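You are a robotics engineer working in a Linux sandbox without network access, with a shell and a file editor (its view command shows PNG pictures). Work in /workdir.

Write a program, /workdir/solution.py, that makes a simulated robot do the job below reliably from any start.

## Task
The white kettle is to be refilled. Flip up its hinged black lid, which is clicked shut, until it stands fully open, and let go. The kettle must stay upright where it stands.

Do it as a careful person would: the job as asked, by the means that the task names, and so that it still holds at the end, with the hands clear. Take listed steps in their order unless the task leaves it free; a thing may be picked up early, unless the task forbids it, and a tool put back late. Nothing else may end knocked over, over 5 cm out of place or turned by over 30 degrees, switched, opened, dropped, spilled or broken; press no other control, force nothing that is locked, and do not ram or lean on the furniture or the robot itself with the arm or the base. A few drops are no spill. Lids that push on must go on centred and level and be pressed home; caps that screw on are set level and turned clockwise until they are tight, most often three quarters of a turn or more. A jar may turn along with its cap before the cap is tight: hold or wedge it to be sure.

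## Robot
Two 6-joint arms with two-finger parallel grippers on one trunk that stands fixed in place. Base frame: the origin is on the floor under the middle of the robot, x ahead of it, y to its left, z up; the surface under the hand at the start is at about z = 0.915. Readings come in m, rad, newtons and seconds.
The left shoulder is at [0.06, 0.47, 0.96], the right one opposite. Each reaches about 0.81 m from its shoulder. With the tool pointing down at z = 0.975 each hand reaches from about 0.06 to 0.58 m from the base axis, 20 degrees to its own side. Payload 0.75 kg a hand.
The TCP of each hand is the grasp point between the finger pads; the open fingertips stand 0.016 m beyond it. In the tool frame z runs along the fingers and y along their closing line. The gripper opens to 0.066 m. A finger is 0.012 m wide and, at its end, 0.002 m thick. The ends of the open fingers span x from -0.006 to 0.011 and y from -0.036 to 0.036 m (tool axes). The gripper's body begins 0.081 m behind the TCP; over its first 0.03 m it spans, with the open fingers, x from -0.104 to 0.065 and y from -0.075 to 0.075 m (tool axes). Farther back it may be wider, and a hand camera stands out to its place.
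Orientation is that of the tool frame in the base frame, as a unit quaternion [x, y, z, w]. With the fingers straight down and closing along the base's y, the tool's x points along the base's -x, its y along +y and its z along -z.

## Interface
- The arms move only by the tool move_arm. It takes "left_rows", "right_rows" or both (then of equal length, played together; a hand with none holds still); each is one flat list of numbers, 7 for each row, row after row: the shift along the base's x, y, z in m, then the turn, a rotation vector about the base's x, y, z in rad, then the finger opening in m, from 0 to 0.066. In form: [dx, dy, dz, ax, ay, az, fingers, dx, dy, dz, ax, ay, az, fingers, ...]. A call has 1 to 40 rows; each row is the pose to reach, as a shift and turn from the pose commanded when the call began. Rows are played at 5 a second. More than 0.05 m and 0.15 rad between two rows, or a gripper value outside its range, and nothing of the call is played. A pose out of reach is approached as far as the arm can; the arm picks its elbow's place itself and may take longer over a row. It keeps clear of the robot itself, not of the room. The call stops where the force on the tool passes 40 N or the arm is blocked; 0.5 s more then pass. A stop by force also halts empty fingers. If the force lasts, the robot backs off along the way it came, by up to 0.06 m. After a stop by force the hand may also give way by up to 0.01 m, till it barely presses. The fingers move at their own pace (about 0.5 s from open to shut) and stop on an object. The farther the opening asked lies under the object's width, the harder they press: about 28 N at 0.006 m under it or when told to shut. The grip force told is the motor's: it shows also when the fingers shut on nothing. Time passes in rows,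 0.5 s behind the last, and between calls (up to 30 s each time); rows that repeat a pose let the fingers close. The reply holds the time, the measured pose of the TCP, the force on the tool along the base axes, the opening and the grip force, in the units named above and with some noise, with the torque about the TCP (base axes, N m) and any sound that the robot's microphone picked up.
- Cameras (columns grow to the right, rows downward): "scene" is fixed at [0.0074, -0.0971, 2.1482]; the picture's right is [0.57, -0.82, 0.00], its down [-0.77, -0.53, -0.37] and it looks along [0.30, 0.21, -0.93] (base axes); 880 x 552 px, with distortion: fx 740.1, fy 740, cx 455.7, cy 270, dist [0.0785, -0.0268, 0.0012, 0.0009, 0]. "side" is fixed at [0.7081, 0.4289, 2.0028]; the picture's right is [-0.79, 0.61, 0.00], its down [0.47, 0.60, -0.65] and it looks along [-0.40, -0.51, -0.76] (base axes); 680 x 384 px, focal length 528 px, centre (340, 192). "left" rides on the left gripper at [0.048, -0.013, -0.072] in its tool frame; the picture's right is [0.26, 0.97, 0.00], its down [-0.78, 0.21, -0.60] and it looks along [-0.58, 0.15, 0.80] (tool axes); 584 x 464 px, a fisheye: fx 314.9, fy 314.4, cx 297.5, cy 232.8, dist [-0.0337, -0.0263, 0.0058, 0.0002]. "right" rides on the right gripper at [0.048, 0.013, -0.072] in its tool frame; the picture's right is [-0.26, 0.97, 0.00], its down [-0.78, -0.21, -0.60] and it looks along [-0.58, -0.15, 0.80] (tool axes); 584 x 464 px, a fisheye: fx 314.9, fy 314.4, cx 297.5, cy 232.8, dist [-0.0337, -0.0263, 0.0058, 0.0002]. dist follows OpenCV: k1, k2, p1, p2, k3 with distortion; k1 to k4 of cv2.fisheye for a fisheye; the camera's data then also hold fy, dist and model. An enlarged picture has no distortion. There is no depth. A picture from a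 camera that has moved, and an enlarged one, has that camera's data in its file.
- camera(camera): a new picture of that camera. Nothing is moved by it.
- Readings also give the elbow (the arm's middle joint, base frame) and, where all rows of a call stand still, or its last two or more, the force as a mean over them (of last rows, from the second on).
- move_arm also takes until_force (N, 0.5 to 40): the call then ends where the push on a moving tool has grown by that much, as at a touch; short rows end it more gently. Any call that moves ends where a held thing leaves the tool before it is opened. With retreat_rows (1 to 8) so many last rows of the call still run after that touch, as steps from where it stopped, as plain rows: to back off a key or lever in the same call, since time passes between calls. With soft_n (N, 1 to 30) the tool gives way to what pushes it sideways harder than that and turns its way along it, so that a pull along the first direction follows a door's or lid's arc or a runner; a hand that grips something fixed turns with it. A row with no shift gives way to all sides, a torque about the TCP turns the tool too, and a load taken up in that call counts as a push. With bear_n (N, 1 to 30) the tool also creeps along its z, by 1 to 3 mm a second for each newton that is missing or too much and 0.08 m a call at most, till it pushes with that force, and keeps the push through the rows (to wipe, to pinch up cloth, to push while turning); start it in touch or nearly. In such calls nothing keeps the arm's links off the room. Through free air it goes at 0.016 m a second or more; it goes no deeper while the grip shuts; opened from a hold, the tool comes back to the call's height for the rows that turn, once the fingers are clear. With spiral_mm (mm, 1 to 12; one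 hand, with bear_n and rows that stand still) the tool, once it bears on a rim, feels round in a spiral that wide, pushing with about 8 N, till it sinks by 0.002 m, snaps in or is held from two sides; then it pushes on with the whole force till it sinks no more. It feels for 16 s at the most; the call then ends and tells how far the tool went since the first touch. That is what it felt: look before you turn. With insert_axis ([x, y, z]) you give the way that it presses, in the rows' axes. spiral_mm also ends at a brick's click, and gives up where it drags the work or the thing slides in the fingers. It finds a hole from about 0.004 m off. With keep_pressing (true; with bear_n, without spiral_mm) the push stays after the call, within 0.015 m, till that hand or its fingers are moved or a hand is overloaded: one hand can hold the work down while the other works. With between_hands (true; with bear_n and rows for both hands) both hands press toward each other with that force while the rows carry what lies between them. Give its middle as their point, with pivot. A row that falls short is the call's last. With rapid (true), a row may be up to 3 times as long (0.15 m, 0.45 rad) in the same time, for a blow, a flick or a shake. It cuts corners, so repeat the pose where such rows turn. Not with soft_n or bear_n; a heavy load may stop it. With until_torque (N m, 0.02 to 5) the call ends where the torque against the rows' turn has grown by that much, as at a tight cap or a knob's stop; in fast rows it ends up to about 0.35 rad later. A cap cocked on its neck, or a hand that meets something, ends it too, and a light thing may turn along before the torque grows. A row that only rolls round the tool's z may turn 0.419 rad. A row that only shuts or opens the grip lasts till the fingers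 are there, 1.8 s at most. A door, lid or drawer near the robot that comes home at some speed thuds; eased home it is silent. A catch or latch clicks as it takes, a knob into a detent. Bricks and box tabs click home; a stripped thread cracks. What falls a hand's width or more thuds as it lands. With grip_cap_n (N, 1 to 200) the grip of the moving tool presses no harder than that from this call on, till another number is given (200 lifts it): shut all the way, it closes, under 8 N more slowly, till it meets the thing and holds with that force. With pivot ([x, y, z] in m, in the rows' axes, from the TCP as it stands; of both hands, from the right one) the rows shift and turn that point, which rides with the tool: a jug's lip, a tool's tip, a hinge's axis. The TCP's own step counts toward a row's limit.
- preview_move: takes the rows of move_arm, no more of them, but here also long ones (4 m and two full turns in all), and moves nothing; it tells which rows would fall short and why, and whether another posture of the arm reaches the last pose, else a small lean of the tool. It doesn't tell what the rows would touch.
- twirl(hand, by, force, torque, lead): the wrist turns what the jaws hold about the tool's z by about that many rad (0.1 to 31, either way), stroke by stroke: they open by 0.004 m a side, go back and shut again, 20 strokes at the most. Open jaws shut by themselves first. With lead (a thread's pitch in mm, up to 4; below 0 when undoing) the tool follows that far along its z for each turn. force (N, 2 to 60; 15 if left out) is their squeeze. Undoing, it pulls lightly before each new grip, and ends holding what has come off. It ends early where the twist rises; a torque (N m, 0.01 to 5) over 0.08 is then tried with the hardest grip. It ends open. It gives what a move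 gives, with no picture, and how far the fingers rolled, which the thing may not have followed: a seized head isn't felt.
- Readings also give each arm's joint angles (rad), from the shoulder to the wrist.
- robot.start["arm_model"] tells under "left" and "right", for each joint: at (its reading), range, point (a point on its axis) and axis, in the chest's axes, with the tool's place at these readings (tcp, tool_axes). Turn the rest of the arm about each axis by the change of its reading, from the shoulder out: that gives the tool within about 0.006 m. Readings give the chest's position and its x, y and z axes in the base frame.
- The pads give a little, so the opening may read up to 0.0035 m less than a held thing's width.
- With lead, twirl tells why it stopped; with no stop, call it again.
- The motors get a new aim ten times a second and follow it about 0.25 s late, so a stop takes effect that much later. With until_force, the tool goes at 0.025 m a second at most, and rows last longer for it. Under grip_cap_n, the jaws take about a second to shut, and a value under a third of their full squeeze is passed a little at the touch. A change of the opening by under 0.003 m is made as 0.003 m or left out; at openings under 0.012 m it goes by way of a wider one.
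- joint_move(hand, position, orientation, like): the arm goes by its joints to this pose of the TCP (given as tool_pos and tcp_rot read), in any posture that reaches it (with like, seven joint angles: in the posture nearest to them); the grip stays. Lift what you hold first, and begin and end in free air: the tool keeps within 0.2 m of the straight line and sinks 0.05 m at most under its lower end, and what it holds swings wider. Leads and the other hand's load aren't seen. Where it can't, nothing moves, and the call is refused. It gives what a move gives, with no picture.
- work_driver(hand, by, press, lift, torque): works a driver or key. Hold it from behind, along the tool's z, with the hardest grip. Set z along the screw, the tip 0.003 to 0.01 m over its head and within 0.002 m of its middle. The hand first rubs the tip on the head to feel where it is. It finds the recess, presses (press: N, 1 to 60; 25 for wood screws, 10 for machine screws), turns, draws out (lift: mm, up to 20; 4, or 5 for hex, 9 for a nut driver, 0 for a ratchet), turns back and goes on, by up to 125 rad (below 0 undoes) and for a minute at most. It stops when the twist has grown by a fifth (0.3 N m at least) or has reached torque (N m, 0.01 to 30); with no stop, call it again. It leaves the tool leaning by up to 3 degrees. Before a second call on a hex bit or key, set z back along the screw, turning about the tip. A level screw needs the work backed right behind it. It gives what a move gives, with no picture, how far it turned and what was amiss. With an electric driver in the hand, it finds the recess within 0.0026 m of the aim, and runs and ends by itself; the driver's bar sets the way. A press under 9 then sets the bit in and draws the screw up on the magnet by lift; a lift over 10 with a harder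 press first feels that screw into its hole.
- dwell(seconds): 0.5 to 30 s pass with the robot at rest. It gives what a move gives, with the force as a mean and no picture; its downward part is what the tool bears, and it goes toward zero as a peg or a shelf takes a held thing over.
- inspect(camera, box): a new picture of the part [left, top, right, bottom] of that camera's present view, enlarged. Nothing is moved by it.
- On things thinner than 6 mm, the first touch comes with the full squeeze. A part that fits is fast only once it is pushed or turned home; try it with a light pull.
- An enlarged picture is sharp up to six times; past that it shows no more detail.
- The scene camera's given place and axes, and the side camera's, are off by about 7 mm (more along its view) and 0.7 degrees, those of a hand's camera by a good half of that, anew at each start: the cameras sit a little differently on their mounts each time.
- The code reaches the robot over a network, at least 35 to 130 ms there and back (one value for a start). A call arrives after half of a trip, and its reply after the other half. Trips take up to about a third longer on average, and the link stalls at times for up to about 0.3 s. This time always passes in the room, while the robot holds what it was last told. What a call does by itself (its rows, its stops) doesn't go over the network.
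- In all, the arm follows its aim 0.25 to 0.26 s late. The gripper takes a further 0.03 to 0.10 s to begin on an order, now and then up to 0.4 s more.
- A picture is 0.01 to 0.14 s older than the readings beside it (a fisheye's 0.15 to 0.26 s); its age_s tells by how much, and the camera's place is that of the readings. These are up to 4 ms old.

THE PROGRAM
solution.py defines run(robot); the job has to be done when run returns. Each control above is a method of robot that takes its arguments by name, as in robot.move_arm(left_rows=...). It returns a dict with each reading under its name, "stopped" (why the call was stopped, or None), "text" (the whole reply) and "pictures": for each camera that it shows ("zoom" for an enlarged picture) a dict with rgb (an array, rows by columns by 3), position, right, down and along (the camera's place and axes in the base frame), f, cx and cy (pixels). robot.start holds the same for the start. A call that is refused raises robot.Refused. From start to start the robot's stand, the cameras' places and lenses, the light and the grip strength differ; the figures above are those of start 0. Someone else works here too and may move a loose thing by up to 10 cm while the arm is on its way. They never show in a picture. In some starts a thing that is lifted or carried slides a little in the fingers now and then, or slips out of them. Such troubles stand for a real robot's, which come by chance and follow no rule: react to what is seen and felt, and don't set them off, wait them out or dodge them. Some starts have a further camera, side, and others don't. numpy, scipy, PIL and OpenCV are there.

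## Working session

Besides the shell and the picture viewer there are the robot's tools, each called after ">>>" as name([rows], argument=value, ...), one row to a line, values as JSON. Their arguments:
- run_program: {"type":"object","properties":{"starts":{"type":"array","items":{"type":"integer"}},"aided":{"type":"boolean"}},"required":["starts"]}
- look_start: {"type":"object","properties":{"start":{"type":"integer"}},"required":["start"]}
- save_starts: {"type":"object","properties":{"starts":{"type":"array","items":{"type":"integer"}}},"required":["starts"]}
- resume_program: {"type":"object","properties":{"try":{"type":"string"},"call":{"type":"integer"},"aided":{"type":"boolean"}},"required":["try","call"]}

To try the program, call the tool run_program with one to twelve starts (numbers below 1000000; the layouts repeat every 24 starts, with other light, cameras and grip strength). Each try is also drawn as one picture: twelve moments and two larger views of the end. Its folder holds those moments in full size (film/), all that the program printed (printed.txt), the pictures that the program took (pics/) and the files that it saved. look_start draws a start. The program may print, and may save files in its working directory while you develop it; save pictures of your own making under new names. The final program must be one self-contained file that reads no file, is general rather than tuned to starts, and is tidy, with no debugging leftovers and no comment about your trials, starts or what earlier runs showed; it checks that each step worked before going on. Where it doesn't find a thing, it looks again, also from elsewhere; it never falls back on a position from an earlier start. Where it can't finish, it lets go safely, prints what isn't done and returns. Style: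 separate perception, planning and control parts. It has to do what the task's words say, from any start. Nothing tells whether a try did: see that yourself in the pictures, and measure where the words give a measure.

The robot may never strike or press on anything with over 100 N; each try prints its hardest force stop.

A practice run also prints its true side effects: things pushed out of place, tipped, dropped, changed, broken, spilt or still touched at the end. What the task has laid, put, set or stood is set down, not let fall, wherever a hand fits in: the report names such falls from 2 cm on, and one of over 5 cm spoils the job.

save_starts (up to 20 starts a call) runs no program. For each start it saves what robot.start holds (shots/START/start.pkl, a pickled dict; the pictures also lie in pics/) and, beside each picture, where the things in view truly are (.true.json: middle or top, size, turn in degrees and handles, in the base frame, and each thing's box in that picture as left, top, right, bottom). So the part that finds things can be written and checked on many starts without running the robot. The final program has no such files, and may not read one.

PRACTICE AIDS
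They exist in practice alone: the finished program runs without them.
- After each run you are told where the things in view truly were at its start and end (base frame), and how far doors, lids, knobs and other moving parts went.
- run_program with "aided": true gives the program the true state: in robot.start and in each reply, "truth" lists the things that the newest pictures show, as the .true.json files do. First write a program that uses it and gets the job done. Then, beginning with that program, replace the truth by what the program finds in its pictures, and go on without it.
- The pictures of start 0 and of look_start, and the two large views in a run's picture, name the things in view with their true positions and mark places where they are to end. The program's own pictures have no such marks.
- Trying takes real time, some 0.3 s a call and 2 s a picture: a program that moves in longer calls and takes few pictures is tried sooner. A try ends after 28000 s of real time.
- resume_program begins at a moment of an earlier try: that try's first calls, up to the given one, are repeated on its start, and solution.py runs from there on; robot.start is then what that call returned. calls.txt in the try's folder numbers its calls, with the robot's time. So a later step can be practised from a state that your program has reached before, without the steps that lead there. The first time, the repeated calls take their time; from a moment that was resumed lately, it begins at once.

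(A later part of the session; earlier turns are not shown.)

```bash
cd /workdir; wc -l dev/src/*.py solution.py; cat dev/mk.sh; cat dev/src/a_head.py dev/src/b_models.py
```

```text
    85 dev/src/a_head.py
   169 dev/src/b_models.py
   262 dev/src/c_vision.py
   187 dev/src/d_plan.py
   110 dev/src/e_control.py
   263 dev/src/f_job.py
   110 dev/src/z_debug.py
  1076 solution.py
  2262 total
#!/bin/sh
# mk.sh [d|f]: builds dev/sol.py; d also writes a debug solution.py, f the final one
cd /workdir && cat dev/src/[a-y]_*.py > dev/sol.py
[ "$1" = d ] && cat dev/sol.py dev/src/z_debug.py > solution.py
[ "$1" = f ] && cp dev/sol.py solution.py
exit 0
"""Flips up the hinged lid of the white kettle and leaves it standing fully open.

The kettle is found by fitting a model of its shape to the cameras' pictures. One hand, the
worker, pinches the lid's knob, pulls the catch open and swings the lid to its stop. The other
hand, the helper, holds the kettle down while the catch is pulled. Then it stands back, and its
camera measures the lid's angle and the kettle's stance after every step of the swing.

Lengths are in metres and angles in radians unless a name or comment says otherwise.
"""
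from dataclasses import dataclass, replace
from functools import cached_property
from itertools import product

import cv2
import numpy as np
from scipy.spatial.transform import Rotation

DEG = np.pi / 180
MM = 1e-3
X, Y, Z = np.eye(3)
COUNTER_Z = 0.915


class Setback(Exception):
    """A step did not work."""


# ================================================================================================
# Geometry
# ================================================================================================

def unit(vector):
    return vector / np.linalg.norm(vector, axis=-1, keepdims=True)


def rotation(vector):
    return Rotation.from_rotvec(vector).as_matrix()


def turn_between(start, end):
    """The rotation vector that takes one orientation to another."""
    return Rotation.from_matrix(end @ start.T).as_rotvec()


def pointing(azimuth, pitch):
    """The tool orientation with that heading and downward pitch: jaws level, camera below."""
    return rotation(azimuth * Z) @ rotation((np.pi / 2 + pitch) * Y)


@dataclass(frozen=True)
class Pose:
    p: np.ndarray
    R: np.ndarray

    def to_world(self, points):
        return points @ self.R.T + self.p

    def to_local(self, points):
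        return (points - self.p) @ self.R

    def __matmul__(self, local):
        return Pose(self.to_world(local.p), self.R @ local.R)

    def inverse(self):
        return Pose(-self.p @ self.R, self.R.T)

    def shifted(self, shift):
        return Pose(self.p + shift, self.R)

    def backed(self, distance):
        """Drawn back along its own z."""
        return self.shifted(-distance * self.R[:, 2])

    def turned(self, vector, about):
        turn = rotation(vector)
        return Pose(about + turn @ (self.p - about), turn @ self.R)

    def path_to(self, goal, step, turn_step):
        """Evenly spaced poses up to the goal, at most step and turn_step apart."""
        shift, turn = goal.p - self.p, turn_between(self.R, goal.R)
        count = int(max(np.linalg.norm(shift) / step, np.linalg.norm(turn) / turn_step)) + 1
        return [Pose(self.p + part * shift, rotation(part * turn) @ self.R)
                for part in np.arange(1, count + 1) / count]


# ================================================================================================
# Perception: shape models
# ================================================================================================
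# The kettle's frame lies in the middle of its foot: x along the hinge, y toward the handle, z up.

HINGE = np.array([0.0, 0.062, 0.199])
KNOB = np.array([0.0, -0.013, 0.222])
KNOB_WIDTH = 0.023
RIM_CENTRE = np.array([0.0, 0.0, 0.196])
LID_OPEN = 82 * DEG

BACKGROUND, FOOT, BODY, RIM, MOUTH, HANDLE, BARREL, LID, LID_KNOB, FINGER, PALM = range(11)
BRIGHTNESS_RANK = np.array([0, 0, 2, 1, 0, 0, 0, 0, 0, -1, -1])


def revolve(profile, sectors):
    """A grid of surface points from (radius, height) pairs; the first sector points along -y."""
    radius, height = np.transpose(profile)
    angle = np.linspace(0, 2 * np.pi, sectors + 1)
    return np.stack([np.outer(radius, np.sin(angle)), np.outer(radius, -np.cos(angle)),
                     np.outer(height, np.ones_like(angle))], axis=-1)


def tube(path, radius):
    """A grid of surface points round a path in the y-z plane."""
    centres = np.insert(path, 0, 0, axis=1)[:, None]
    across = np.cross(X, unit(np.gradient(centres, axis=0)))
    angle = np.linspace(0, 2 * np.pi, 15)[:, None]
    return centres + radius * (np.sin(angle) * across - np.cos(angle) * X)


def rounded(corners, setback):
    """Points along a line through the corners, with its inner corners rounded off."""
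    corners, t = np.array(corners, float), np.linspace(0, 1, 8)[:, None]
    points = [corners[0]]
    for before, corner, after in zip(corners, corners[1:], corners[2:]):
        enter, leave = (corner + setback * unit(end - corner) for end in (before, after))
        points += list(np.linspace(points[-1], enter, 7)[1:-1])
        points += list((1 - t) ** 2 * enter + 2 * t * (1 - t) * corner + t ** 2 * leave)
    return np.vstack([points, np.linspace(points[-1], corners[-1], 5)[1:]])


def mesh(parts):
    """Four-cornered faces in metres, and their labels, from (label, grid in mm) pairs."""
    faces = [np.stack([g[:-1, :-1], g[:-1, 1:], g[1:, 1:], g[1:, :-1]], axis=2).reshape(-1, 4, 3)
             for _, g in parts]
    return np.vstack(faces) * MM, np.repeat([label for label, _ in parts], [len(f) for f in faces])


def kettle_mesh():
    """The kettle with its lid shut, drawn in millimetres."""
    def with_spout(profile):
        grid = revolve(profile, 60)
        off_spout = np.arctan2(grid[..., 0], -grid[..., 1]) / (15.5 * DEG)
        near_top = np.clip((grid[..., 2] - 153) / 43, 0, 1)
        grid[..., :2] *= 1 + 0.355 * (np.exp(-off_spout ** 2) * near_top ** 1.6)[..., None]
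        return grid

    heights = np.r_[np.linspace(16, 170, 17), 176, 182, 186, 192.1]
    radii = np.interp(heights, [16, 28, 50, 110, 170, 192.1], [78.6, 78.6, 76.5, 70.7, 63.6, 59.7])
    lid = revolve([(0, 192.4), (20, 192.4), (40, 192.4), (53.5, 192.4), (54.7, 196.4),
                   (59.3, 196.4), (60, 199.1), (56.8, 202.4), (52, 203.8), (46, 205), (38.6, 206),
                   (30, 206.9), (20.5, 207.5), (10.4, 207.9), (0, 208)], 60)
    lid[..., :2] /= np.maximum(lid[5, :, 1] / -41, 1)[:, None]  # cut straight across at the spout
    knob = revolve([(5.6, 207.2), (5.1, 211), (5.4, 215.7), (8.9, 217.1), (10.8, 218.2),
                    (11.8, 220), (11.9, 222), (11.4, 224.4), (10, 225.7), (7.3, 226.3),
                    (0, 226.5)], 24)
    barrel = revolve([(0, -14.5), *((3.6, x) for x in np.linspace(-14.5, 14.5, 7)), (0, 14.5)], 12)
    return mesh([
        (FOOT, revolve([(77.5, 0), (77.5, 8), (77.5, 16)], 48)),
        (BODY, with_spout(np.c_[radii, heights])),
        (RIM, with_spout([(59.7, 192.1), (60.2, 192.8), (60.3, 195.5), (59, 196.6), (56, 195.5)])),
        (MOUTH, with_spout([(56, 195.5), (48, 191), (36, 187), (20, 185), (0, 185)])),
        (HANDLE, tube(rounded([(60, 176.6), (122, 183.2), (127.2, 51), (73, 37)], 34), 11.8)),
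        (BARREL, barrel[..., [2, 0, 1]] + HINGE / MM),
        (LID, lid),
        (LID_KNOB, knob + KNOB * Y / MM)])


def finger_mesh(opening):
    """Both fingers in the tool frame, drawn in millimetres."""
    def loft(front, back, sections):
        grid = np.linspace(front + front[:1], back + back[:1], sections)
        return grid[:, ::-1] + opening / MM / 2 * Y

    blade = loft([(-2, -0.3, 15.3), (6.6, 0, 16.5), (6.8, 1, 16.5), (-2, 1, 15.3)],
                 [(-21.7, 5.1, -37), (16.6, 6.3, -37), (17.9, 23.4, -37), (-21.7, 23, -37)], 9)
    root = loft([(-22, 5, -38), (27, 7, -38), (27, 30, -38), (-22, 30, -38)],
                [(-31, 7, -60), (28, 8, -60), (28, 32, -60), (-31, 32, -60)], 4)
    return mesh([(label, grid) for label, side in ((FINGER, blade), (PALM, root))
                 for grid in (side, side[:, ::-1] * [1, -1, 1])])


KETTLE_FACES, KETTLE_LABELS = kettle_mesh()


@dataclass(frozen=True)
class Kettle:
    """The kettle's state. A step is a shift of its top, a turn about it and a swing of the lid."""
    body: Pose
    lid_angle: float = 0.0

    @property
    def lid(self):
        """The frame that carries the points of the shut lid to where they are now."""
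        return self.body.turned(-self.lid_angle * self.body.R[:, 0], self.body.to_world(HINGE))

    @property
    def knob(self):
        return self.lid.to_world(KNOB)

    @property
    def knob_way(self):
        """The direction in which the knob goes as the lid opens."""
        return unit(np.cross(self.knob - self.body.to_world(HINGE), self.body.R[:, 0]))

    @property
    def top(self):
        return self.body.to_world(RIM_CENTRE)

    @property
    def yaw(self):
        return np.arctan2(self.body.R[1, 0], self.body.R[0, 0])

    @property
    def tilt(self):
        return np.arccos(min(self.body.R[2, 2], 1))

    def faces(self):
        on_lid = (KETTLE_LABELS >= LID)[:, None, None]
        return (np.where(on_lid, self.lid.to_world(KETTLE_FACES), self.body.to_world(KETTLE_FACES)),
                KETTLE_LABELS)

    def at_counter_height(self):
        """Raised or lowered until its top is as high as that of a kettle on the counter."""
        return replace(self, body=self.body.shifted((COUNTER_Z + RIM_CENTRE[2] - self.top[2]) * Z))

    def stepped(self, step):
        return Kettle(self.body.turned(step[3:6], self.top).shifted(step[:3]),
                      self.lid_angle + step[6])

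    def sensitivity(self, points, labels, directions):
        """How far each point goes along its direction for a unit of each part of a step."""
        swing = np.cross(points - self.body.to_world(HINGE), self.body.R[:, 0])
        return np.c_[directions, np.cross(points - self.top, directions),
                     np.sum(swing * directions, axis=1) * (labels >= LID)]

    @staticmethod
    def standing(x, y, yaw, lid_angle=0.0):
        return Kettle(Pose(np.array([x, y, COUNTER_Z]), rotation(yaw * Z)), lid_angle)


@dataclass(frozen=True)
class Fingers:
    """A hand's fingers as its own camera sees them. A step is a shift."""
    tool: Pose
    opening: float

    def faces(self):
        faces, labels = finger_mesh(self.opening)
        return self.tool.to_world(faces), labels

    def stepped(self, step):
        return replace(self, tool=self.tool.shifted(step))

    def sensitivity(self, points, labels, directions):
        return directions
```

```bash
cd /workdir; cat -n dev/src/c_vision.py
```

```text
     1	# ================================================================================================
     2	# Perception: pictures and model fitting
     3	# ================================================================================================
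     4	
     5	MIN_SUPPORT = 0.5
     6	MIN_FINGER_SUPPORT = 0.58
     7	SHAPE_ERROR = 0.25 * MM
     8	IMAGE_CIRCLE = 0.93  # a fisheye's picture is black beyond this many focal lengths from its centre
     9	
    10	
    11	class View:
    12	    """A picture with its camera model, and a mask of where it doesn't show the room."""
    13	
    14	    def __init__(self, picture, shift=0.0):
    15	        self.rgb = picture["rgb"]
    16	        self.size = np.array(self.rgb.shape[1::-1])
    17	        axes = np.array([picture["right"], picture["down"], picture["along"]], float).T
    18	        self.camera = Pose(np.array(picture["position"], float) + shift, axes)
    19	        self.focal = np.array([picture["f"], picture.get("fy", picture["f"])], float)
    20	        self.centre = np.array([picture["cx"], picture["cy"]], float)
    21	        self.fisheye = picture.get("model") == "fisheye"
    22	        self.dist = np.array(picture.get("dist", np.zeros(5)), float)
    23	        rows, columns = np.indices(self.rgb.shape[:2])
    24	        off_centre = np.hypot(columns - self.centre[0], rows - self.centre[1]) / self.focal[0]
    25	        self.hidden = self.fisheye & (off_centre > IMAGE_CIRCLE)
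    26	
    27	    @cached_property
    28	    def colour(self):
    29	        """The smoothed logarithm of the picture, in which contrast doesn't depend on the light."""
    30	        return cv2.GaussianBlur(np.log(self.rgb.astype(np.float32) + 25), (0, 0), 0.8)
    31	
    32	    @cached_property
    33	    def whiteness(self):
    34	        return self.colour.min(axis=2)
    35	
    36	    def project(self, points):
    37	        local = self.camera.to_local(points)
    38	        if self.fisheye:
    39	            radius = np.linalg.norm(local[..., :2], axis=-1, keepdims=True) + 1e-12
    40	            angle = np.arctan2(radius, local[..., 2:])
    41	            flat = local[..., :2] / radius * angle * np.polyval([*self.dist[::-1], 1], angle ** 2)
    42	        else:
    43	            k1, k2, p1, p2, k3 = self.dist
    44	            flat = local[..., :2] / local[..., 2:]
    45	            square = np.sum(flat ** 2, axis=-1, keepdims=True)
    46	            skew = 2 * (flat @ [p2, p1])[..., None]
    47	            flat = flat * (np.polyval([k3, k2, k1, 1], square) + skew) + square * [p2, p1]
    48	        return flat * self.focal + self.centre
    49	
    50	    def rays(self, pixels):
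    51	        """Unit vectors through the pixels, found by inverting the projection."""
    52	        flat = (pixels - self.centre) / self.focal
    53	        for _ in range(6):
    54	            radius = np.linalg.norm(flat, axis=-1, keepdims=True) + 1e-12
    55	            depth = radius / np.tan(radius) if self.fisheye else np.ones_like(radius)
    56	            rays = unit(np.concatenate([flat, depth], axis=-1)) @ self.camera.R.T
    57	            flat = flat + (pixels - self.project(self.camera.p + rays)) / self.focal
    58	        return rays
    59	
    60	    def shows(self, point):
    61	        ahead = unit(self.camera.to_local(point))[2] > 0.5
    62	        return ahead and np.all(np.abs(self.project(point) - self.size / 2) < self.size / 2)
    63	
    64	    def paint(self, model):
    65	        """Images of the model's part labels and of their distances from the camera."""
    66	        faces, labels = model.faces()
    67	        sight = faces.mean(axis=1) - self.camera.p
    68	        distance = np.linalg.norm(sight, axis=1)
    69	        normals = np.cross(faces[:, 2] - faces[:, 0], faces[:, 3] - faces[:, 1])
    70	        seen = np.flatnonzero((np.sum(normals * sight, axis=1) < 0)
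    71	                              & (sight @ self.camera.R[:, 2] > 0.2 * distance))
    72	        seen = seen[np.argsort(-distance[seen])]
    73	        index = np.full(self.hidden.shape, -1, np.int32)
    74	        for face, corners in zip(seen, np.round(self.project(faces[seen]) * 16).astype(np.int32)):
    75	            cv2.fillConvexPoly(index, corners, int(face), cv2.LINE_8, shift=4)
    76	        return np.append(labels, BACKGROUND).astype(np.uint8)[index], np.append(distance, 9)[index]
    77	
    78	    def hide(self, model, margin):
    79	        covered = (self.paint(model)[0] != BACKGROUND).astype(np.uint8)
    80	        self.hidden |= cv2.dilate(covered, np.ones((2 * margin + 1,) * 2, np.uint8)) > 0
    81	
    82	
    83	@dataclass(frozen=True)
    84	class Outline:
    85	    """Points on the borders between a model's parts, as a view should show them."""
    86	    pixels: np.ndarray
    87	    normals: np.ndarray
    88	    points: np.ndarray
    89	    labels: np.ndarray
    90	    contrast: np.ndarray  # +1 where it is brighter outside, -1 where darker, 0 where unknown
    91	
    92	
    93	def trace_outline(view, model):
    94	    parts, distance = view.paint(model)
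    95	    pixels, normals = [np.empty((0, 2))], [np.empty((0, 2))]
    96	    for label in range(FOOT, FINGER + 1):
    97	        region = (parts == label).astype(np.uint8)
    98	        for border in cv2.findContours(region, cv2.RETR_LIST, cv2.CHAIN_APPROX_NONE)[0]:
    99	            border = border[:, 0].astype(float)
   100	            along = np.roll(border, -3, axis=0) - np.roll(border, 3, axis=0)
   101	            smooth = (np.roll(border, 1, axis=0) + border + np.roll(border, -1, axis=0)) / 3
   102	            inside = np.all((smooth > 4) & (smooth < view.size - 5), axis=1)
   103	            keep = np.flatnonzero(inside & (np.linalg.norm(along, axis=1) > 5))[::3]
   104	            pixels.append(smooth[keep])
   105	            normals.append(unit(along[keep])[:, ::-1] * [-1, 1])
   106	    pixels, normals = np.vstack(pixels), np.vstack(normals)
   107	    inner, outer = (tuple(np.round(pixels + reach * normals).astype(int).T[::-1])
   108	                    for reach in (-0.5, 1.6))
   109	    own = (parts[inner] != parts[outer]) & (distance[inner] < distance[outer]) & ~view.hidden[inner]
   110	    contrast = np.sign(BRIGHTNESS_RANK[parts[outer]] - BRIGHTNESS_RANK[parts[inner]])
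   111	    points = view.camera.p + view.rays(pixels) * distance[inner][:, None]
   112	    return Outline(pixels[own], normals[own], points[own], parts[inner][own], contrast[own])
   113	
   114	
   115	def find_edges(view, outline, reach):
   116	    """Offsets along each outline normal, and how clearly (0 to 1) the picture has an edge there."""
   117	    steps = np.arange(-reach - 2, reach + 3)
   118	    across = outline.pixels[:, None] + steps[:, None] * outline.normals[:, None]
   119	    along = (outline.normals[:, ::-1] * [1, -1])[:, None]
   120	    profile = np.mean([cv2.remap(view.colour, (across + side * along).astype(np.float32), None,
   121	                                 cv2.INTER_LINEAR, borderMode=cv2.BORDER_REPLICATE)
   122	                       for side in (-2, 0, 2)], axis=0)
   123	    change = profile[:, 2:] - profile[:, :-2]
   124	    contrast = outline.contrast[:, None]
   125	    strength = np.linalg.norm(change, axis=2) / np.sqrt(3) * (contrast * change.mean(axis=2) >= 0)
   126	    before, here, after = strength[:, :-2], strength[:, 1:-1], strength[:, 2:]
   127	    peak = (here > before) & (here >= after)
   128	    offsets = steps[2:-2] + peak * (after - before) / np.maximum(2 * here - before - after, 1e-9) / 2
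   129	    clear = np.where(contrast == 0, 0.12, 0.3)
   130	    return offsets, peak * here ** 2 / (here ** 2 + clear ** 2)
   131	
   132	
   133	@dataclass(frozen=True)
   134	class Fit:
   135	    model: object
   136	    labels: np.ndarray
   137	    matched: np.ndarray  # for each outline point, 0 to 1: whether an edge was found on it
   138	
   139	    def support(self, *labels):
   140	        """The share of the outline of these parts (or of all) that the picture bears out."""
   141	        chosen = self.matched[np.isin(self.labels, labels)] if labels else self.matched
   142	        return chosen.sum() / (len(chosen) + 5)
   143	
   144	    def score(self):
   145	        """Grows with each outline point that is borne out, and falls with each that is not."""
   146	        return np.sum(self.matched - 0.4)
   147	
   148	
   149	def fit_model(view, model, spread, doubt):
   150	    """Pulls the model's outline onto the picture's edges.
   151	
   152	    spread is how far each part of the model's step may be off, doubt the same in pixels.
   153	    """
   154	    stiffness = np.diag(1 / np.square(spread))
   155	    total = np.zeros(len(spread))
   156	    for blur in [*np.geomspace(doubt, 1.2, int(2 + 3 * np.log(doubt))), 1.2]:
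   157	        outline = trace_outline(view, model)
   158	        if len(outline.pixels) < 20:
   159	            return Fit(model, outline.labels, np.zeros(len(outline.labels)))
   160	        scale = view.focal[0] / np.linalg.norm(outline.points - view.camera.p, axis=1)
   161	        leeway = np.hypot(blur, scale * SHAPE_ERROR)
   162	        offsets, clarity = find_edges(view, outline, int(2.5 * leeway.max() + 2))
   163	        motion = np.stack([view.project(outline.points + 1e-5 * axis) - view.project(outline.points)
   164	                           for axis in (X, Y, Z)], axis=1) / 1e-5
   165	        jacobian = model.sensitivity(outline.points, outline.labels,
   166	                                     np.sum(motion * outline.normals[:, None], axis=2))
   167	        step = np.zeros(len(spread))
   168	        for _ in range(5):
   169	            misses = (offsets - (jacobian @ step)[:, None]) / leeway[:, None]
   170	            likely = clarity * np.exp(-0.5 * misses ** 2)
   171	            evidence = likely.sum(axis=1)
   172	            wanted = np.sum(likely * offsets, axis=1) / (evidence + 1e-9)
   173	            matched = evidence / (evidence + 0.25)
   174	            weighted = jacobian.T * matched / (6 * leeway ** 2 + 6)
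   175	            step = np.linalg.solve(weighted @ jacobian + stiffness,
   176	                                   weighted @ wanted - stiffness @ total)
   177	        model, total = model.stepped(step), total + step
   178	    return Fit(model, outline.labels, matched)
   179	
   180	
   181	def match_template(view, kettle, reach):
   182	    """Slides the kettle's light and dark pattern over the picture, up to reach from its place.
   183	
   184	    Returns the best correlation and the kettle swung about the camera to where that was.
   185	    """
   186	    parts = view.paint(kettle)[0]
   187	    scale = view.focal[0] / np.linalg.norm(kettle.top - view.camera.p)
   188	    shrink = max(1, int(scale * 2.5 * MM))
   189	    rim = np.ones((int(scale * 0.02) | 1,) * 2, np.uint8)
   190	    mask = cv2.dilate((parts != BACKGROUND).astype(np.uint8), rim)
   191	    left, top, width, height = cv2.boundingRect(mask)
   192	    if not np.any(parts == BODY):
   193	        return 0.0, kettle
   194	    margin = int(scale * reach / shrink + 1) * shrink
   195	    whiteness = np.pad(view.whiteness, margin, mode="edge")
   196	    area = whiteness[top:top + height + 2 * margin, left:left + width + 2 * margin]
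   197	    box = np.s_[top:top + height, left:left + width]
   198	    area, pattern, mask = (cv2.blur(image.astype(np.float32), (shrink + 1,) * 2)[::shrink, ::shrink]
   199	                           for image in (area, BRIGHTNESS_RANK[parts[box]], mask[box]))
   200	    scores = cv2.matchTemplate(area, pattern, cv2.TM_CCOEFF_NORMED, mask=mask.round())
   201	    scores = np.nan_to_num(scores, posinf=0, neginf=0)
   202	    offset = np.array(np.unravel_index(scores.argmax(), scores.shape)[::-1]) * shrink - margin
   203	    middle = kettle.body.to_world(RIM_CENTRE * 0.7)
   204	    swing = np.cross(unit(middle - view.camera.p), view.rays(view.project(middle) + offset))
   205	    return scores.max(), replace(kettle, body=kettle.body.turned(swing, view.camera.p))
   206	
   207	
   208	def all_round(kettle, count):
   209	    """The kettle turned about its own axis, in count equal steps."""
   210	    axis = kettle.body.R[:, 2]
   211	    return [replace(kettle, body=kettle.body.turned(angle * axis, kettle.top))
   212	            for angle in np.arange(count) * 2 * np.pi / count]
   213	
   214	
   215	def fit_kettle(view, guess, shift, turn, lid=1e-4):
   216	    """Fits the kettle from a guess that may be off by about this shift, turn and lid angle."""
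   217	    scale = view.focal[0] / np.linalg.norm(guess.top - view.camera.p)
   218	    doubt = np.clip(scale * (shift + 0.05 * (turn + lid)) / 2.5, 2, 25)
   219	    return fit_model(view, guess, [shift] * 3 + [turn] * 3 + [lid], doubt)
   220	
   221	
   222	def best_of(fits):
   223	    return max(fits, key=Fit.score, default=None)
   224	
   225	
   226	def refit_kettle(view, guess, shift, turn):
   227	    """Fits the kettle from a close view, in which a small shift moves the outline far."""
   228	    across = view.camera.R[:, :2] * 0.7 * shift
   229	    bodies = (guess.body.shifted(across @ offset) for offset in product((-1, 0, 1), repeat=2))
   230	    return best_of(fit_kettle(view, replace(guess, body=body), shift, turn, turn / 3)
   231	                   for body in bodies)
   232	
   233	
   234	def fit_any_lid(view, guess, shift, turn):
   235	    """Fits a kettle whose body is about known and whose lid may stand at any angle."""
   236	    return best_of(fit_kettle(view, replace(guess, lid_angle=angle), shift, turn, 4 * DEG)
   237	                   for angle in np.linspace(0, LID_OPEN, 10))
   238	
   239	
   240	def search_kettle(view, guesses, reach):
   241	    """The kettle, if it is within reach of any of the guesses, at any yaw and lid angle."""
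   242	    matches = [match_template(view, turned, reach) for guess in guesses if view.shows(guess.top)
   243	               for turned in all_round(guess, 4)]
   244	    places = []
   245	    for correlation, kettle in sorted(matches, key=lambda match: -match[0]):
   246	        if correlation > 0.4 and all(np.linalg.norm(kettle.top - k.top) > 0.05 for k in places):
   247	            places.append(kettle)
   248	    rough = best_of(fit_kettle(view, kettle, 0.02, 6 * DEG) for kettle in places[:6])
   249	    if rough is None:
   250	        return None
   251	    turned = best_of(fit_kettle(view, kettle, 0.01, 10 * DEG) for kettle in all_round(rough.model, 16))
   252	    fit = fit_any_lid(view, turned.model, 0.01, 4 * DEG)
   253	    return fit.model if fit.support() > MIN_SUPPORT else None
   254	
   255	
   256	def find_fingers(view, fingers):
   257	    """The fingers where the picture shows them, or None; they need a light background."""
   258	    fit = best_of(fit_model(view, fingers.stepped(view.camera.R @ offset * MM), [0.004] * 3, 8)
   259	                  for offset in product((-9, -3, 3, 9), (-9, -3, 3, 9), (-14, -7, 0, 7, 14)))
   260	    return fit.model if fit.support() > MIN_FINGER_SUPPORT else None
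   261	
   262	
```

```bash
cd /workdir; cat -n dev/src/d_plan.py; cat -n dev/src/e_control.py
```

```text
     1	# ================================================================================================
     2	# Planning
     3	# ================================================================================================
     4	
     5	PAD = np.array([0.0, 0.0, 0.01])  # between the middles of the finger pads, in the tool frame
     6	FINGERTIP = np.array([0.007, 0.0, 0.016])  # the lower corner of the shut fingers, likewise
     7	IN_SPOUT = np.array([0.003, -0.053, 0.191])  # where that corner is to lie in the kettle's frame
     8	WRIST = np.array([0.0, 0.0, -0.2])
     9	EASY_STRETCH = 0.53  # from shoulder to wrist; beyond it, joint friction reads as a large force
    10	VIEWING_STRETCH = 0.555
    11	MAX_STRETCH = 0.595
    12	HAND_BOXES = np.array([[(-104, -75, -200), (65, 75, -81)],  # gripper body
    13	                       [(30, -28, -81), (63, 28, -70)],  # camera
    14	                       [(-31, -65, -81), (28, 65, -38)]]) * MM  # roots of the open fingers
    15	
    16	
    17	def tool_pose(readings, side):
    18	    return Pose(np.array(readings[f"{side}_tool_pos"]),
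    19	                Rotation.from_quat(readings[f"{side}_tcp_rot"]).as_matrix())
    20	
    21	
    22	class Kinematics:
    23	    """One arm's joint model, and its camera's pose in the tool frame."""
    24	
    25	    def __init__(self, start, side):
    26	        model, chest = start["arm_model"][side], np.array(start["chest position"])
    27	        self.used = np.flatnonzero(np.linalg.norm(model["axis"], axis=1))
    28	        self.rest = np.array(model["at"])[self.used]
    29	        self.limits = np.array(model["range"])[self.used].T
    30	        self.points = np.array(model["point"])[self.used] + chest
    31	        self.axes = unit(np.array(model["axis"])[self.used])
    32	        self.tool = Pose(model["tcp"] + chest,
    33	                         Rotation.from_matrix(np.transpose(model["tool_axes"])).as_matrix())
    34	        self.shoulder = self.points[1]
    35	        self.mount = tool_pose(start, side).inverse() @ View(start["pictures"][side]).camera
    36	
    37	    def forward(self, joints):
    38	        """The tool's pose and its Jacobian."""
    39	        link, points, axes = Pose(np.zeros(3), np.eye(3)), [], []
    40	        turns = rotation(self.axes * (joints - self.rest)[:, None])
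    41	        for point, axis, turn in zip(self.points, self.axes, turns):
    42	            points.append(link.to_world(point))
    43	            axes.append(link.R @ axis)
    44	            link = link @ Pose(point - turn @ point, turn)
    45	        tool = link @ self.tool
    46	        return tool, np.hstack([np.cross(axes, tool.p - points), axes]).T
    47	
    48	    def inverse(self, pose, joints):
    49	        """The joint angles nearest to the given ones that come closest to the pose."""
    50	        for _ in range(60):
    51	            tool, jacobian = self.forward(joints)
    52	            error = np.r_[pose.p - tool.p, turn_between(tool.R, pose.R)]
    53	            if np.linalg.norm(error) < 1e-5:
    54	                break
    55	            step = np.linalg.solve(jacobian.T @ jacobian + 1e-4 * np.eye(6), jacobian.T @ error)
    56	            joints = np.clip(joints + step / max(1, np.abs(step).max() / 0.3), *self.limits)
    57	        return joints
    58	
    59	    def stretch(self, pose):
    60	        return np.linalg.norm(pose.to_world(WRIST) - self.shoulder)
    61	
    62	    def follows(self, poses):
    63	        """Whether the arm gets through the poses off its limits and with its wrist bent."""
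    64	        joints = self.rest
    65	        for pose in poses:
    66	            joints = self.inverse(pose, joints)
    67	            missed = np.linalg.norm(self.forward(joints)[0].p - pose.p) > 0.001
    68	            if missed or np.abs(joints - self.limits).min() < 0.12 or joints[4] < 0.3:
    69	                return False
    70	        return True
    71	
    72	
    73	@dataclass(frozen=True)
    74	class Grip:
    75	    """A way of holding the knob, in the lid's frame.
    76	
    77	    The jaws keep their place on the knob. The hand pivots about their closing line, from one
    78	    pitch with the lid shut to another with it open, which keeps it clear of the kettle.
    79	    """
    80	    side: str
    81	    azimuth: float
    82	    pitch_shut: float
    83	    pitch_open: float
    84	
    85	    def tool(self, kettle, back=0.0):
    86	        """The tool's pose on the knob, or that far back from it."""
    87	        pitch = np.interp(kettle.lid_angle, [0, LID_OPEN], [self.pitch_shut, self.pitch_open])
    88	        axes = kettle.lid.R @ pointing(self.azimuth, pitch)
    89	        return Pose(kettle.knob - axes @ (PAD + back * Z), axes)
    90	
    91	
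    92	def swing_stages(kettle):
    93	    return [replace(kettle, lid_angle=angle) for angle in np.linspace(0, LID_OPEN, 6)]
    94	
    95	
    96	def clearance(tool, points):
    97	    """The least distance between the points and the hand behind its fingers."""
    98	    local = tool.to_local(points)[:, None]
    99	    outside = np.maximum(HAND_BOXES[:, 0] - local, local - HAND_BOXES[:, 1])
   100	    return np.linalg.norm(np.maximum(outside, 0), axis=2).min()
   101	
   102	
   103	def plan_grip(kettle, kinematics):
   104	    """The hand and grip that take the lid through its whole swing most easily."""
   105	    stages = swing_stages(kettle)
   106	    surfaces = [stage.faces()[0][::3, 0] for stage in stages]
   107	    options = []
   108	    for side, azimuth, shut, opened in product(kinematics, np.arange(-180, 180, 6) * DEG,
   109	                                               np.arange(22, 43, 4) * DEG,
   110	                                               np.arange(20, 81, 15) * DEG):
   111	        grip = Grip(side, azimuth, shut, opened)
   112	        if kinematics[side].stretch(grip.tool(stages[0])) > MAX_STRETCH:
   113	            continue
   114	        tools = [grip.tool(stage) for stage in stages]
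   115	        stretch = max(map(kinematics[side].stretch, tools))
   116	        if stretch < MAX_STRETCH:
   117	            room = min(map(clearance, tools, surfaces))
   118	            if room > 0.003:
   119	                cost = max(stretch - EASY_STRETCH, 0) + 0.1 * stretch - min(room, 0.015)
   120	                options.append((cost, grip, tools))
   121	    for _, grip, tools in sorted(options, key=lambda option: option[0]):
   122	        if kinematics[grip.side].follows(tools):
   123	            return grip
   124	    raise Setback("the lid is out of reach")
   125	
   126	
   127	def plan_hold(kettle, kinematics):
   128	    """The pose, in the kettle's frame, in which shut fingers lie across the spout's rim."""
   129	    for azimuth in np.arange(45, 136, 15) * DEG:
   130	        axes = pointing(azimuth, 26 * DEG)
   131	        hold = Pose(IN_SPOUT - axes @ FINGERTIP, axes)
   132	        tool = kettle.body @ hold
   133	        if kinematics.stretch(tool) < MAX_STRETCH and kinematics.follows([tool]):
   134	            return hold
   135	    return None
   136	
   137	
   138	def best_viewpoint(kinematics, target, pitch, distances, cost):
   139	    """Of the tool poses of that pitch whose camera looks at the target, the cheapest in reach."""
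   140	    options = []
   141	    for azimuth, distance in product(np.arange(-120, 121, 5) * DEG, distances):
   142	        axes = pointing(azimuth, pitch)
   143	        tool = Pose(target - axes @ kinematics.mount.to_world(distance * Z), axes)
   144	        if kinematics.stretch(tool) < VIEWING_STRETCH:
   145	            options.append((cost(tool) + 2 * distance, tool))
   146	    for price, tool in sorted(options, key=lambda option: option[0]):
   147	        if np.isfinite(price) and kinematics.follows([tool]):
   148	            return tool
   149	    raise Setback("no place to look at the kettle from is in reach")
   150	
   151	
   152	def plan_survey(kinematics):
   153	    """Where a hand's camera sees the middle of the counter from afar."""
   154	    middle = np.array([0.45, 0, COUNTER_Z + 0.1])
   155	    return best_viewpoint(kinematics, middle, 62 * DEG, [0.45], kinematics.stretch)
   156	
   157	
   158	def plan_backdrops(kettle, kinematics):
   159	    """Poses above and short of the kettle in which the fingers have the wall behind them."""
   160	    for height, pitch in ((0.12, 22 * DEG), (0.2, 12 * DEG), (0.12, 28 * DEG)):
   161	        yield best_viewpoint(kinematics, kettle.top + height * Z, pitch, [0.25], kinematics.stretch)
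   162	
   163	
   164	def plan_overview(kettle, grip, kinematics):
   165	    """Where the worker sees the whole kettle before it closes in."""
   166	    heading = grip.tool(kettle).R[:, 2]
   167	    return best_viewpoint(kinematics, kettle.top - 0.04 * Z, 60 * DEG, [0.31],
   168	                          lambda tool: -tool.R[:, 2] @ heading)
   169	
   170	
   171	def plan_watch(kettle, grip, kinematics):
   172	    """Where the helper sees the lid most nearly side on, and is out of the worker's way."""
   173	    worker = np.vstack([grip.tool(stage).to_world(np.outer([0.5, 0.75, 1], WRIST))
   174	                        for stage in swing_stages(kettle)])
   175	
   176	    def cost(tool):
   177	        camera = tool @ kinematics.mount
   178	        hand = tool.to_world(np.outer([0, 0.5, 1], WRIST))
   179	        apart = np.linalg.norm(hand[:, None] - worker, axis=2).min()
   180	        off_sight = np.linalg.norm(camera.to_local(worker)[:, :2], axis=1).min()
   181	        oblique = abs(camera.R[:, 2] @ kettle.body.R[:, 1])
   182	        hampered = max(oblique, 0.4) + 20 * max(0.08 - off_sight, 0) - 0.1 * apart
   183	        return hampered if apart > 0.2 else np.inf
   184	
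   185	    return best_viewpoint(kinematics, kettle.top - 0.02 * Z, 52 * DEG, [0.31, 0.36, 0.41, 0.46], cost)
   186	
   187	
     1	# ================================================================================================
     2	# Control
     3	# ================================================================================================
     4	
     5	JAWS_OPEN = 0.066
     6	LIGHT_GRIP, FULL_GRIP = 10, 200  # caps on the squeeze, in newtons
     7	JOINT_SLACK = np.array([3, 12, 6, 4, 3, 4]) * 1e-3  # how far a joint's aim leads before it moves
     8	MAX_ROWS = 36
     9	
    10	
    11	def take_picture(robot, camera, shift=0):
    12	    return View(robot.camera(camera=camera)["pictures"][camera], shift)
    13	
    14	
    15	class Arm:
    16	    """One arm with its camera. Its moves allow for the sag and friction of the soft joints."""
    17	
    18	    def __init__(self, robot, side):
    19	        self.robot, self.side = robot, side
    20	        self.kinematics = Kinematics(robot.start, side)
    21	        self.read(robot.start)
    22	        self.home = self.command = self.pose
    23	        self.opening = JAWS_OPEN
    24	        self.sag = np.zeros(6)  # how far each joint hangs behind its aim in free air
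    25	        self.slack = np.zeros(6)  # how much of each joint's slack is taken up, and which way
    26	        self.strained = False
    27	        self.camera_error = None
    28	
    29	    def read(self, reply):
    30	        self.pose = tool_pose(reply, self.side)
    31	        self.joints = np.array(reply[f"{self.side}_joint angles"])[self.kinematics.used]
    32	        self.width = reply[f"{self.side}_grip_width"]
    33	
    34	    def play(self, commands, **options):
    35	        """Sends tool poses as they are. Returns whether all of them were played."""
    36	        for first in range(0, len(commands), MAX_ROWS):
    37	            batch = commands[first:first + MAX_ROWS]
    38	            rows = [[*(pose.p - self.command.p), *turn_between(self.command.R, pose.R), self.opening]
    39	                    for pose in batch]
    40	            reply = self.robot.move_arm(**{f"{self.side}_rows": np.ravel(rows).tolist()}, **options)
    41	            self.read(reply)
    42	            if reply["stopped"] or "out of reach" in reply["text"]:
    43	                self.command = self.pose
    44	                return False
    45	            self.command = batch[-1]
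    46	        return True
    47	
    48	    def move(self, *goals, step=0.01):
    49	        """Goes straight from goal to goal, leading each joint by its slack in the way it turns."""
    50	        joints = self.kinematics.inverse(self.pose, self.joints)
    51	        if not self.strained:
    52	            self.sag = self.kinematics.inverse(self.command, joints) - joints - self.slack
    53	        self.strained = False
    54	        commands = []
    55	        for start, goal in zip([self.pose, *goals], goals):
    56	            for pose in start.path_to(goal, step, 0.08):
    57	                before, joints = joints, self.kinematics.inverse(pose, joints)
    58	                self.slack = np.clip(self.slack + 8 * (joints - before), -JOINT_SLACK, JOINT_SLACK)
    59	                commands.append(self.kinematics.forward(joints + self.sag + self.slack)[0])
    60	        return self.play(commands + commands[-1:])
    61	
    62	    def strain(self, shift):
    63	        """Shifts the aim against something that holds the tool, until the next move."""
    64	        self.strained = True
    65	        goal = self.command.shifted(shift)
    66	        return self.play(self.command.path_to(goal, 0.002, np.inf) + [goal])
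    67	
    68	    def relax(self):
    69	        """Takes back the strain and stays where the tool has got to."""
    70	        self.move(self.pose)
    71	
    72	    def travel(self, goal):
    73	        """A move through free air that has to arrive."""
    74	        for _ in range(3):
    75	            if self.move(goal, step=0.025) and np.linalg.norm(self.pose.p - goal.p) < 0.025:
    76	                return
    77	        raise Setback(f"the {self.side} hand was held up on its way")
    78	
    79	    def settle(self):
    80	        """Waits until the joints have stopped creeping toward their aim."""
    81	        for _ in range(6):
    82	            before = self.pose
    83	            self.play([self.command] * 2)
    84	            if np.linalg.norm(self.pose.p - before.p) < 0.4 * MM:
    85	                return
    86	
    87	    def set_jaws(self, opening, force=LIGHT_GRIP):
    88	        self.opening = opening
    89	        self.play([self.command] * 6, grip_cap_n=force)
    90	
    91	    def look(self):
    92	        """A new picture from the hand's camera, with the fingers masked."""
    93	        known = self.camera_error is not None
    94	        view = take_picture(self.robot, self.side, self.pose.R @ self.camera_error if known else 0)
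    95	        view.hide(Fingers(self.pose, self.width), 4 if known else 16)
    96	        return view
    97	
    98	    def calibrate_camera(self, poses):
    99	        """Measures, once, how the camera sits on its mount from where it shows the fingers."""
   100	        if self.camera_error is not None:
   101	            return
   102	        for pose in poses:
   103	            self.travel(pose)
   104	            fingers = find_fingers(take_picture(self.robot, self.side), Fingers(self.pose, self.width))
   105	            if fingers:
   106	                self.camera_error = -self.pose.to_local(fingers.tool.p)
   107	                return
   108	        raise Setback(f"the {self.side} camera does not show its fingers clearly")
   109	
   110	
```

```bash
cd /workdir; cat -n dev/src/f_job.py
```

```text
     1	# ================================================================================================
     2	# The job
     3	# ================================================================================================
     4	
     5	ATTEMPTS = 5
     6	STANDOFF = 0.09
     7	KNOB_TOLERANCE = np.array([2, 3, 2]) * MM  # along the tool's axes
     8	HOLD_DEPTH = 0.012  # how far the helper aims below the rim: about a newton for each millimetre
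     9	UNLATCHED = 3.5 * DEG
    10	FULLY_OPEN = LID_OPEN - 3 * DEG
    11	UPRIGHT = 12 * DEG  # as a hand's camera sees it, which may itself be turned by several degrees
    12	
    13	
    14	def views_of_counter(robot, arms):
    15	    """New pictures from one place after another: the fixed cameras first, then the hands'."""
    16	    for camera in ("scene", "side"):
    17	        if camera in robot.start["pictures"]:
    18	            yield take_picture(robot, camera)
    19	    for arm in arms.values():
    20	        arm.travel(plan_survey(arm.kinematics))
    21	        view = arm.look()
    22	        arm.travel(arm.home)
    23	        yield view
    24	
    25	
    26	def locate_kettle(robot, arms):
    27	    places = [Kettle.standing(x, y, 0)
    28	              for x, y in product(np.linspace(0.33, 0.63, 3), np.linspace(-0.45, 0.45, 7))]
    29	    for view in views_of_counter(robot, arms):
    30	        kettle = search_kettle(view, places, 0.09)
    31	        if kettle:
    32	            return Kettle.standing(*kettle.top[:2], kettle.yaw, kettle.lid_angle)
    33	    raise Setback("the kettle was not found")
    34	
    35	
    36	def sight_kettle(arm, pose, expected):
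    37	    """Takes the arm to a viewpoint and finds the kettle in its camera, near the expected place."""
    38	    arm.calibrate_camera(plan_backdrops(expected, arm.kinematics))
    39	    arm.travel(pose)
    40	    kettle = search_kettle(arm.look(), [expected], 0.12)
    41	    if kettle is None:
    42	        raise Setback(f"the {arm.side} camera does not show the kettle where it was")
    43	    return kettle
    44	
    45	
    46	def track_kettle(arm, expected, shift, turn):
    47	    """The kettle in a new picture from this arm, within about this shift and turn of the last."""
    48	    for widening in (1, 2):
    49	        fit = refit_kettle(arm.look(), expected, widening * shift, widening * turn)
    50	        if fit.support() > MIN_SUPPORT:
    51	            return fit.model
    52	    raise Setback(f"the {arm.side} camera lost sight of the kettle")
    53	
    54	
    55	class Attempt:
    56	    """One go at the lid.
    57	
    58	    The two arms' readings disagree by centimetres, so each has its own estimate of the kettle, and
    59	    only shifts in the kettle's frame pass from the helper to the worker.
    60	    """
    61	
    62	    def __init__(self, arms, kettle):
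    63	        self.grip = plan_grip(kettle, {side: arm.kinematics for side, arm in arms.items()})
    64	        self.worker = arms[self.grip.side]
    65	        self.helper, = (arm for arm in arms.values() if arm is not self.worker)
    66	        self.overview = plan_overview(kettle, self.grip, self.worker.kinematics)
    67	        self.post = plan_watch(kettle, self.grip, self.helper.kinematics)
    68	        self.hold = plan_hold(kettle, self.helper.kinematics)
    69	        self.at_hand = kettle  # the worker's estimate
    70	        self.seen = kettle  # the helper's latest estimate from its post
    71	        self.rest = kettle  # the same from before the knob was touched
    72	        self.at_lid = False  # whether the worker's fingers are near the lid
    73	        self.trail = []  # the worker's poses since it took hold of the knob
    74	
    75	    def carry_out(self):
    76	        try:
    77	            self.seen = sight_kettle(self.helper, self.post, self.seen)
    78	            if self.seen.lid_angle < FULLY_OPEN:
    79	                self.approach()
    80	                self.take_knob()
    81	                self.unlatch()
    82	                self.swing()
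    83	                self.let_go()
    84	            self.confirm()
    85	        finally:
    86	            self.withdraw()
    87	
    88	    def watch(self):
    89	        """Renews the helper's estimate from its post."""
    90	        for shift, turn in ((0.004, 1.5 * DEG), (0.015, 5 * DEG)):
    91	            fit = fit_any_lid(self.helper.look(), self.seen, shift, turn)
    92	            if fit.support() > MIN_SUPPORT:
    93	                self.seen = fit.model
    94	                return
    95	        raise Setback(f"the {self.helper.side} camera lost sight of the kettle")
    96	
    97	    def check_stance(self):
    98	        self.watch()
    99	        stance = Kettle(self.rest.body.inverse() @ self.seen.body)
   100	        if stance.tilt > 4 * DEG or stance.body.p[2] > 0.008:
   101	            raise Setback("the kettle came up with its lid")
   102	        if np.linalg.norm(stance.body.p) > 0.02:
   103	            raise Setback("the kettle began to slide")
   104	
   105	    def holding(self):
   106	        return abs(self.worker.width - KNOB_WIDTH) < 0.005
   107	
   108	    def check_grip(self):
   109	        if not self.holding():
   110	            raise Setback("the knob is not between the fingers")
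   111	
   112	    def knob_miss(self):
   113	        """How far the knob lies from the middle of the worker's pads, in the tool frame."""
   114	        self.worker.settle()
   115	        self.at_hand = track_kettle(self.worker, self.at_hand, 0.005, 1.5 * DEG)
   116	        return self.worker.pose.to_local(self.at_hand.knob) - PAD
   117	
   118	    def approach(self):
   119	        """Brings the open fingers round the knob, with a new look after each move."""
   120	        worker = self.worker
   121	        self.at_hand = sight_kettle(worker, self.overview, self.at_hand)
   122	        worker.travel(self.grip.tool(self.at_hand, STANDOFF))
   123	        self.at_hand = track_kettle(worker, self.at_hand, 0.015, 3 * DEG)
   124	        self.at_lid = True
   125	        for back in (0.045, 0.015):
   126	            worker.move(self.grip.tool(self.at_hand, back))
   127	            miss = self.knob_miss()
   128	        for _ in range(8):
   129	            worker.move(worker.pose.shifted(worker.pose.R @ miss))
   130	            miss = self.knob_miss()
   131	            if np.all(np.abs(miss) < KNOB_TOLERANCE):
   132	                return
   133	        raise Setback("the fingers did not get round the knob")
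   134	
   135	    def take_knob(self):
   136	        self.watch()
   137	        self.rest = self.seen
   138	        self.worker.set_jaws(0.0)
   139	        self.check_grip()
   140	        if np.any(np.abs(self.knob_miss()) > 2 * KNOB_TOLERANCE):
   141	            raise Setback("the knob lies too near the edge of the pads")
   142	        self.trail.append(self.worker.pose)
   143	
   144	    def unlatch(self):
   145	        """Pulls the catch open, which may take more than the kettle weighs."""
   146	        if self.seen.lid_angle > UNLATCHED:
   147	            return
   148	        if self.hold is None:
   149	            self.pull_catch()
   150	        else:
   151	            try:
   152	                self.hold_down()
   153	                self.pull_catch()
   154	            finally:
   155	                self.stand_back()
   156	        self.check_stance()
   157	        if self.seen.lid_angle < UNLATCHED:
   158	            raise Setback("the lid is still shut")
   159	
   160	    def hold_down(self):
   161	        """Lays the helper's shut fingers on the spout's rim and bears down on it."""
   162	        helper, above = self.helper, self.hold.shifted(0.022 * Z)
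   163	        helper.set_jaws(0.0)
   164	        kettle = self.seen.at_counter_height()
   165	        helper.travel(kettle.body @ above.backed(0.05))
   166	        kettle = track_kettle(helper, kettle, 0.03, 3 * DEG)
   167	        for _ in range(5):
   168	            helper.move(kettle.body @ above)
   169	            kettle = track_kettle(helper, kettle, 0.005, 1.5 * DEG)
   170	            if np.linalg.norm((kettle.body.to_local(helper.pose.p) - above.p)[:2]) < 0.003:
   171	                break
   172	        else:
   173	            raise Setback("the fingers did not get over the spout")
   174	        helper.move(kettle.body @ self.hold, step=0.004)
   175	        helper.strain(-HOLD_DEPTH * Z)
   176	        height = (kettle.body.to_local(helper.pose.p) - self.hold.p)[2]
   177	        if not -0.005 < height < 0.009:
   178	            raise Setback("the fingers did not come to rest on the spout")
   179	
   180	    def pull_catch(self):
   181	        """Pulls harder and harder along the knob's arc until the knob comes up."""
   182	        worker, start = self.worker, self.worker.pose
   183	        way = replace(self.at_hand, lid_angle=UNLATCHED).knob_way
   184	        worker.set_jaws(0.0, FULL_GRIP)
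   185	        worker.move(start.shifted(0.004 * way), step=0.002)
   186	        try:
   187	            for _ in range(20):
   188	                worker.strain(0.003 * way)
   189	                self.check_grip()
   190	                if worker.pose.p[2] > start.p[2] + 0.007:
   191	                    return
   192	            raise Setback("the catch did not give")
   193	        finally:
   194	            worker.relax()
   195	
   196	    def stand_back(self):
   197	        """Lifts the helper off the spout and returns it to its post."""
   198	        lifted = self.helper.pose.shifted(0.025 * Z)
   199	        self.helper.move(lifted, lifted.backed(0.05))
   200	        self.helper.set_jaws(JAWS_OPEN)
   201	        self.helper.travel(self.post)
   202	
   203	    def swing(self):
   204	        """Raises the lid to its stop, in a grip that is light enough to turn on the knob."""
   205	        self.worker.set_jaws(0.0, LIGHT_GRIP)
   206	        for _ in range(16):
   207	            if self.seen.lid_angle < FULLY_OPEN:
   208	                self.raise_lid(min(10 * DEG, 0.7 * (LID_OPEN - self.seen.lid_angle) + 1 * DEG))
   209	        for _ in range(2):
   210	            if FULLY_OPEN < self.seen.lid_angle < LID_OPEN - 1 * DEG:
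   211	                self.raise_lid(LID_OPEN - self.seen.lid_angle + 0.5 * DEG)
   212	        if self.seen.lid_angle < FULLY_OPEN:
   213	            raise Setback("the lid did not come all the way up")
   214	
   215	    def raise_lid(self, by):
   216	        """Leads the knob along its arc, and across the arc to where the kettle stood at rest."""
   217	        lid_angle = self.seen.lid_angle + by
   218	        raised = replace(self.seen, lid_angle=lid_angle)
   219	        back = replace(self.rest, lid_angle=lid_angle).knob - raised.knob
   220	        shift = raised.knob - self.seen.knob + back - (back @ raised.knob_way) * raised.knob_way
   221	        pads = self.worker.pose.to_world(PAD) + self.at_hand.body.R @ self.rest.body.R.T @ shift
   222	        axes = self.grip.tool(replace(self.at_hand, lid_angle=lid_angle)).R
   223	        self.trail.append(self.worker.pose)
   224	        self.worker.move(Pose(pads - axes @ PAD, axes), step=0.004)
   225	        self.check_grip()
   226	        self.check_stance()
   227	
   228	    def let_go(self):
   229	        """Opens the jaws and draws the fingers straight back from the knob."""
   230	        self.worker.set_jaws(JAWS_OPEN)
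   231	        self.worker.move(self.worker.pose.backed(STANDOFF))
   232	        self.at_lid = False
   233	
   234	    def confirm(self):
   235	        self.watch()
   236	        if self.seen.lid_angle < FULLY_OPEN:
   237	            raise Setback("the lid did not stay fully open")
   238	        if self.seen.tilt > UPRIGHT:
   239	            raise Setback("the kettle does not stand upright")
   240	
   241	    def withdraw(self):
   242	        """Lowers the lid if it is still held, lets go, and takes both hands home."""
   243	        if self.at_lid:
   244	            if self.trail and self.holding():
   245	                self.worker.move(*reversed(self.trail), step=0.004)
   246	            self.let_go()
   247	        if np.linalg.norm(self.worker.pose.p - self.worker.home.p) > 0.05:
   248	            self.worker.travel(self.overview)
   249	            self.worker.travel(self.worker.home)
   250	        self.helper.travel(self.helper.home)
   251	
   252	
   253	def run(robot):
   254	    arms = {side: Arm(robot, side) for side in ("left", "right")}
   255	    for _ in range(ATTEMPTS):
   256	        try:
   257	            Attempt(arms, locate_kettle(robot, arms)).carry_out()
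   258	        except (Setback, robot.Refused) as setback:
   259	            print(f"Setback: {setback}.")
   260	        else:
   261	            print("Done: the lid stands fully open, the kettle is upright and the hands are clear.")
   262	            return
   263	    print("Not done: the kettle's lid could not be left standing fully open.")
```

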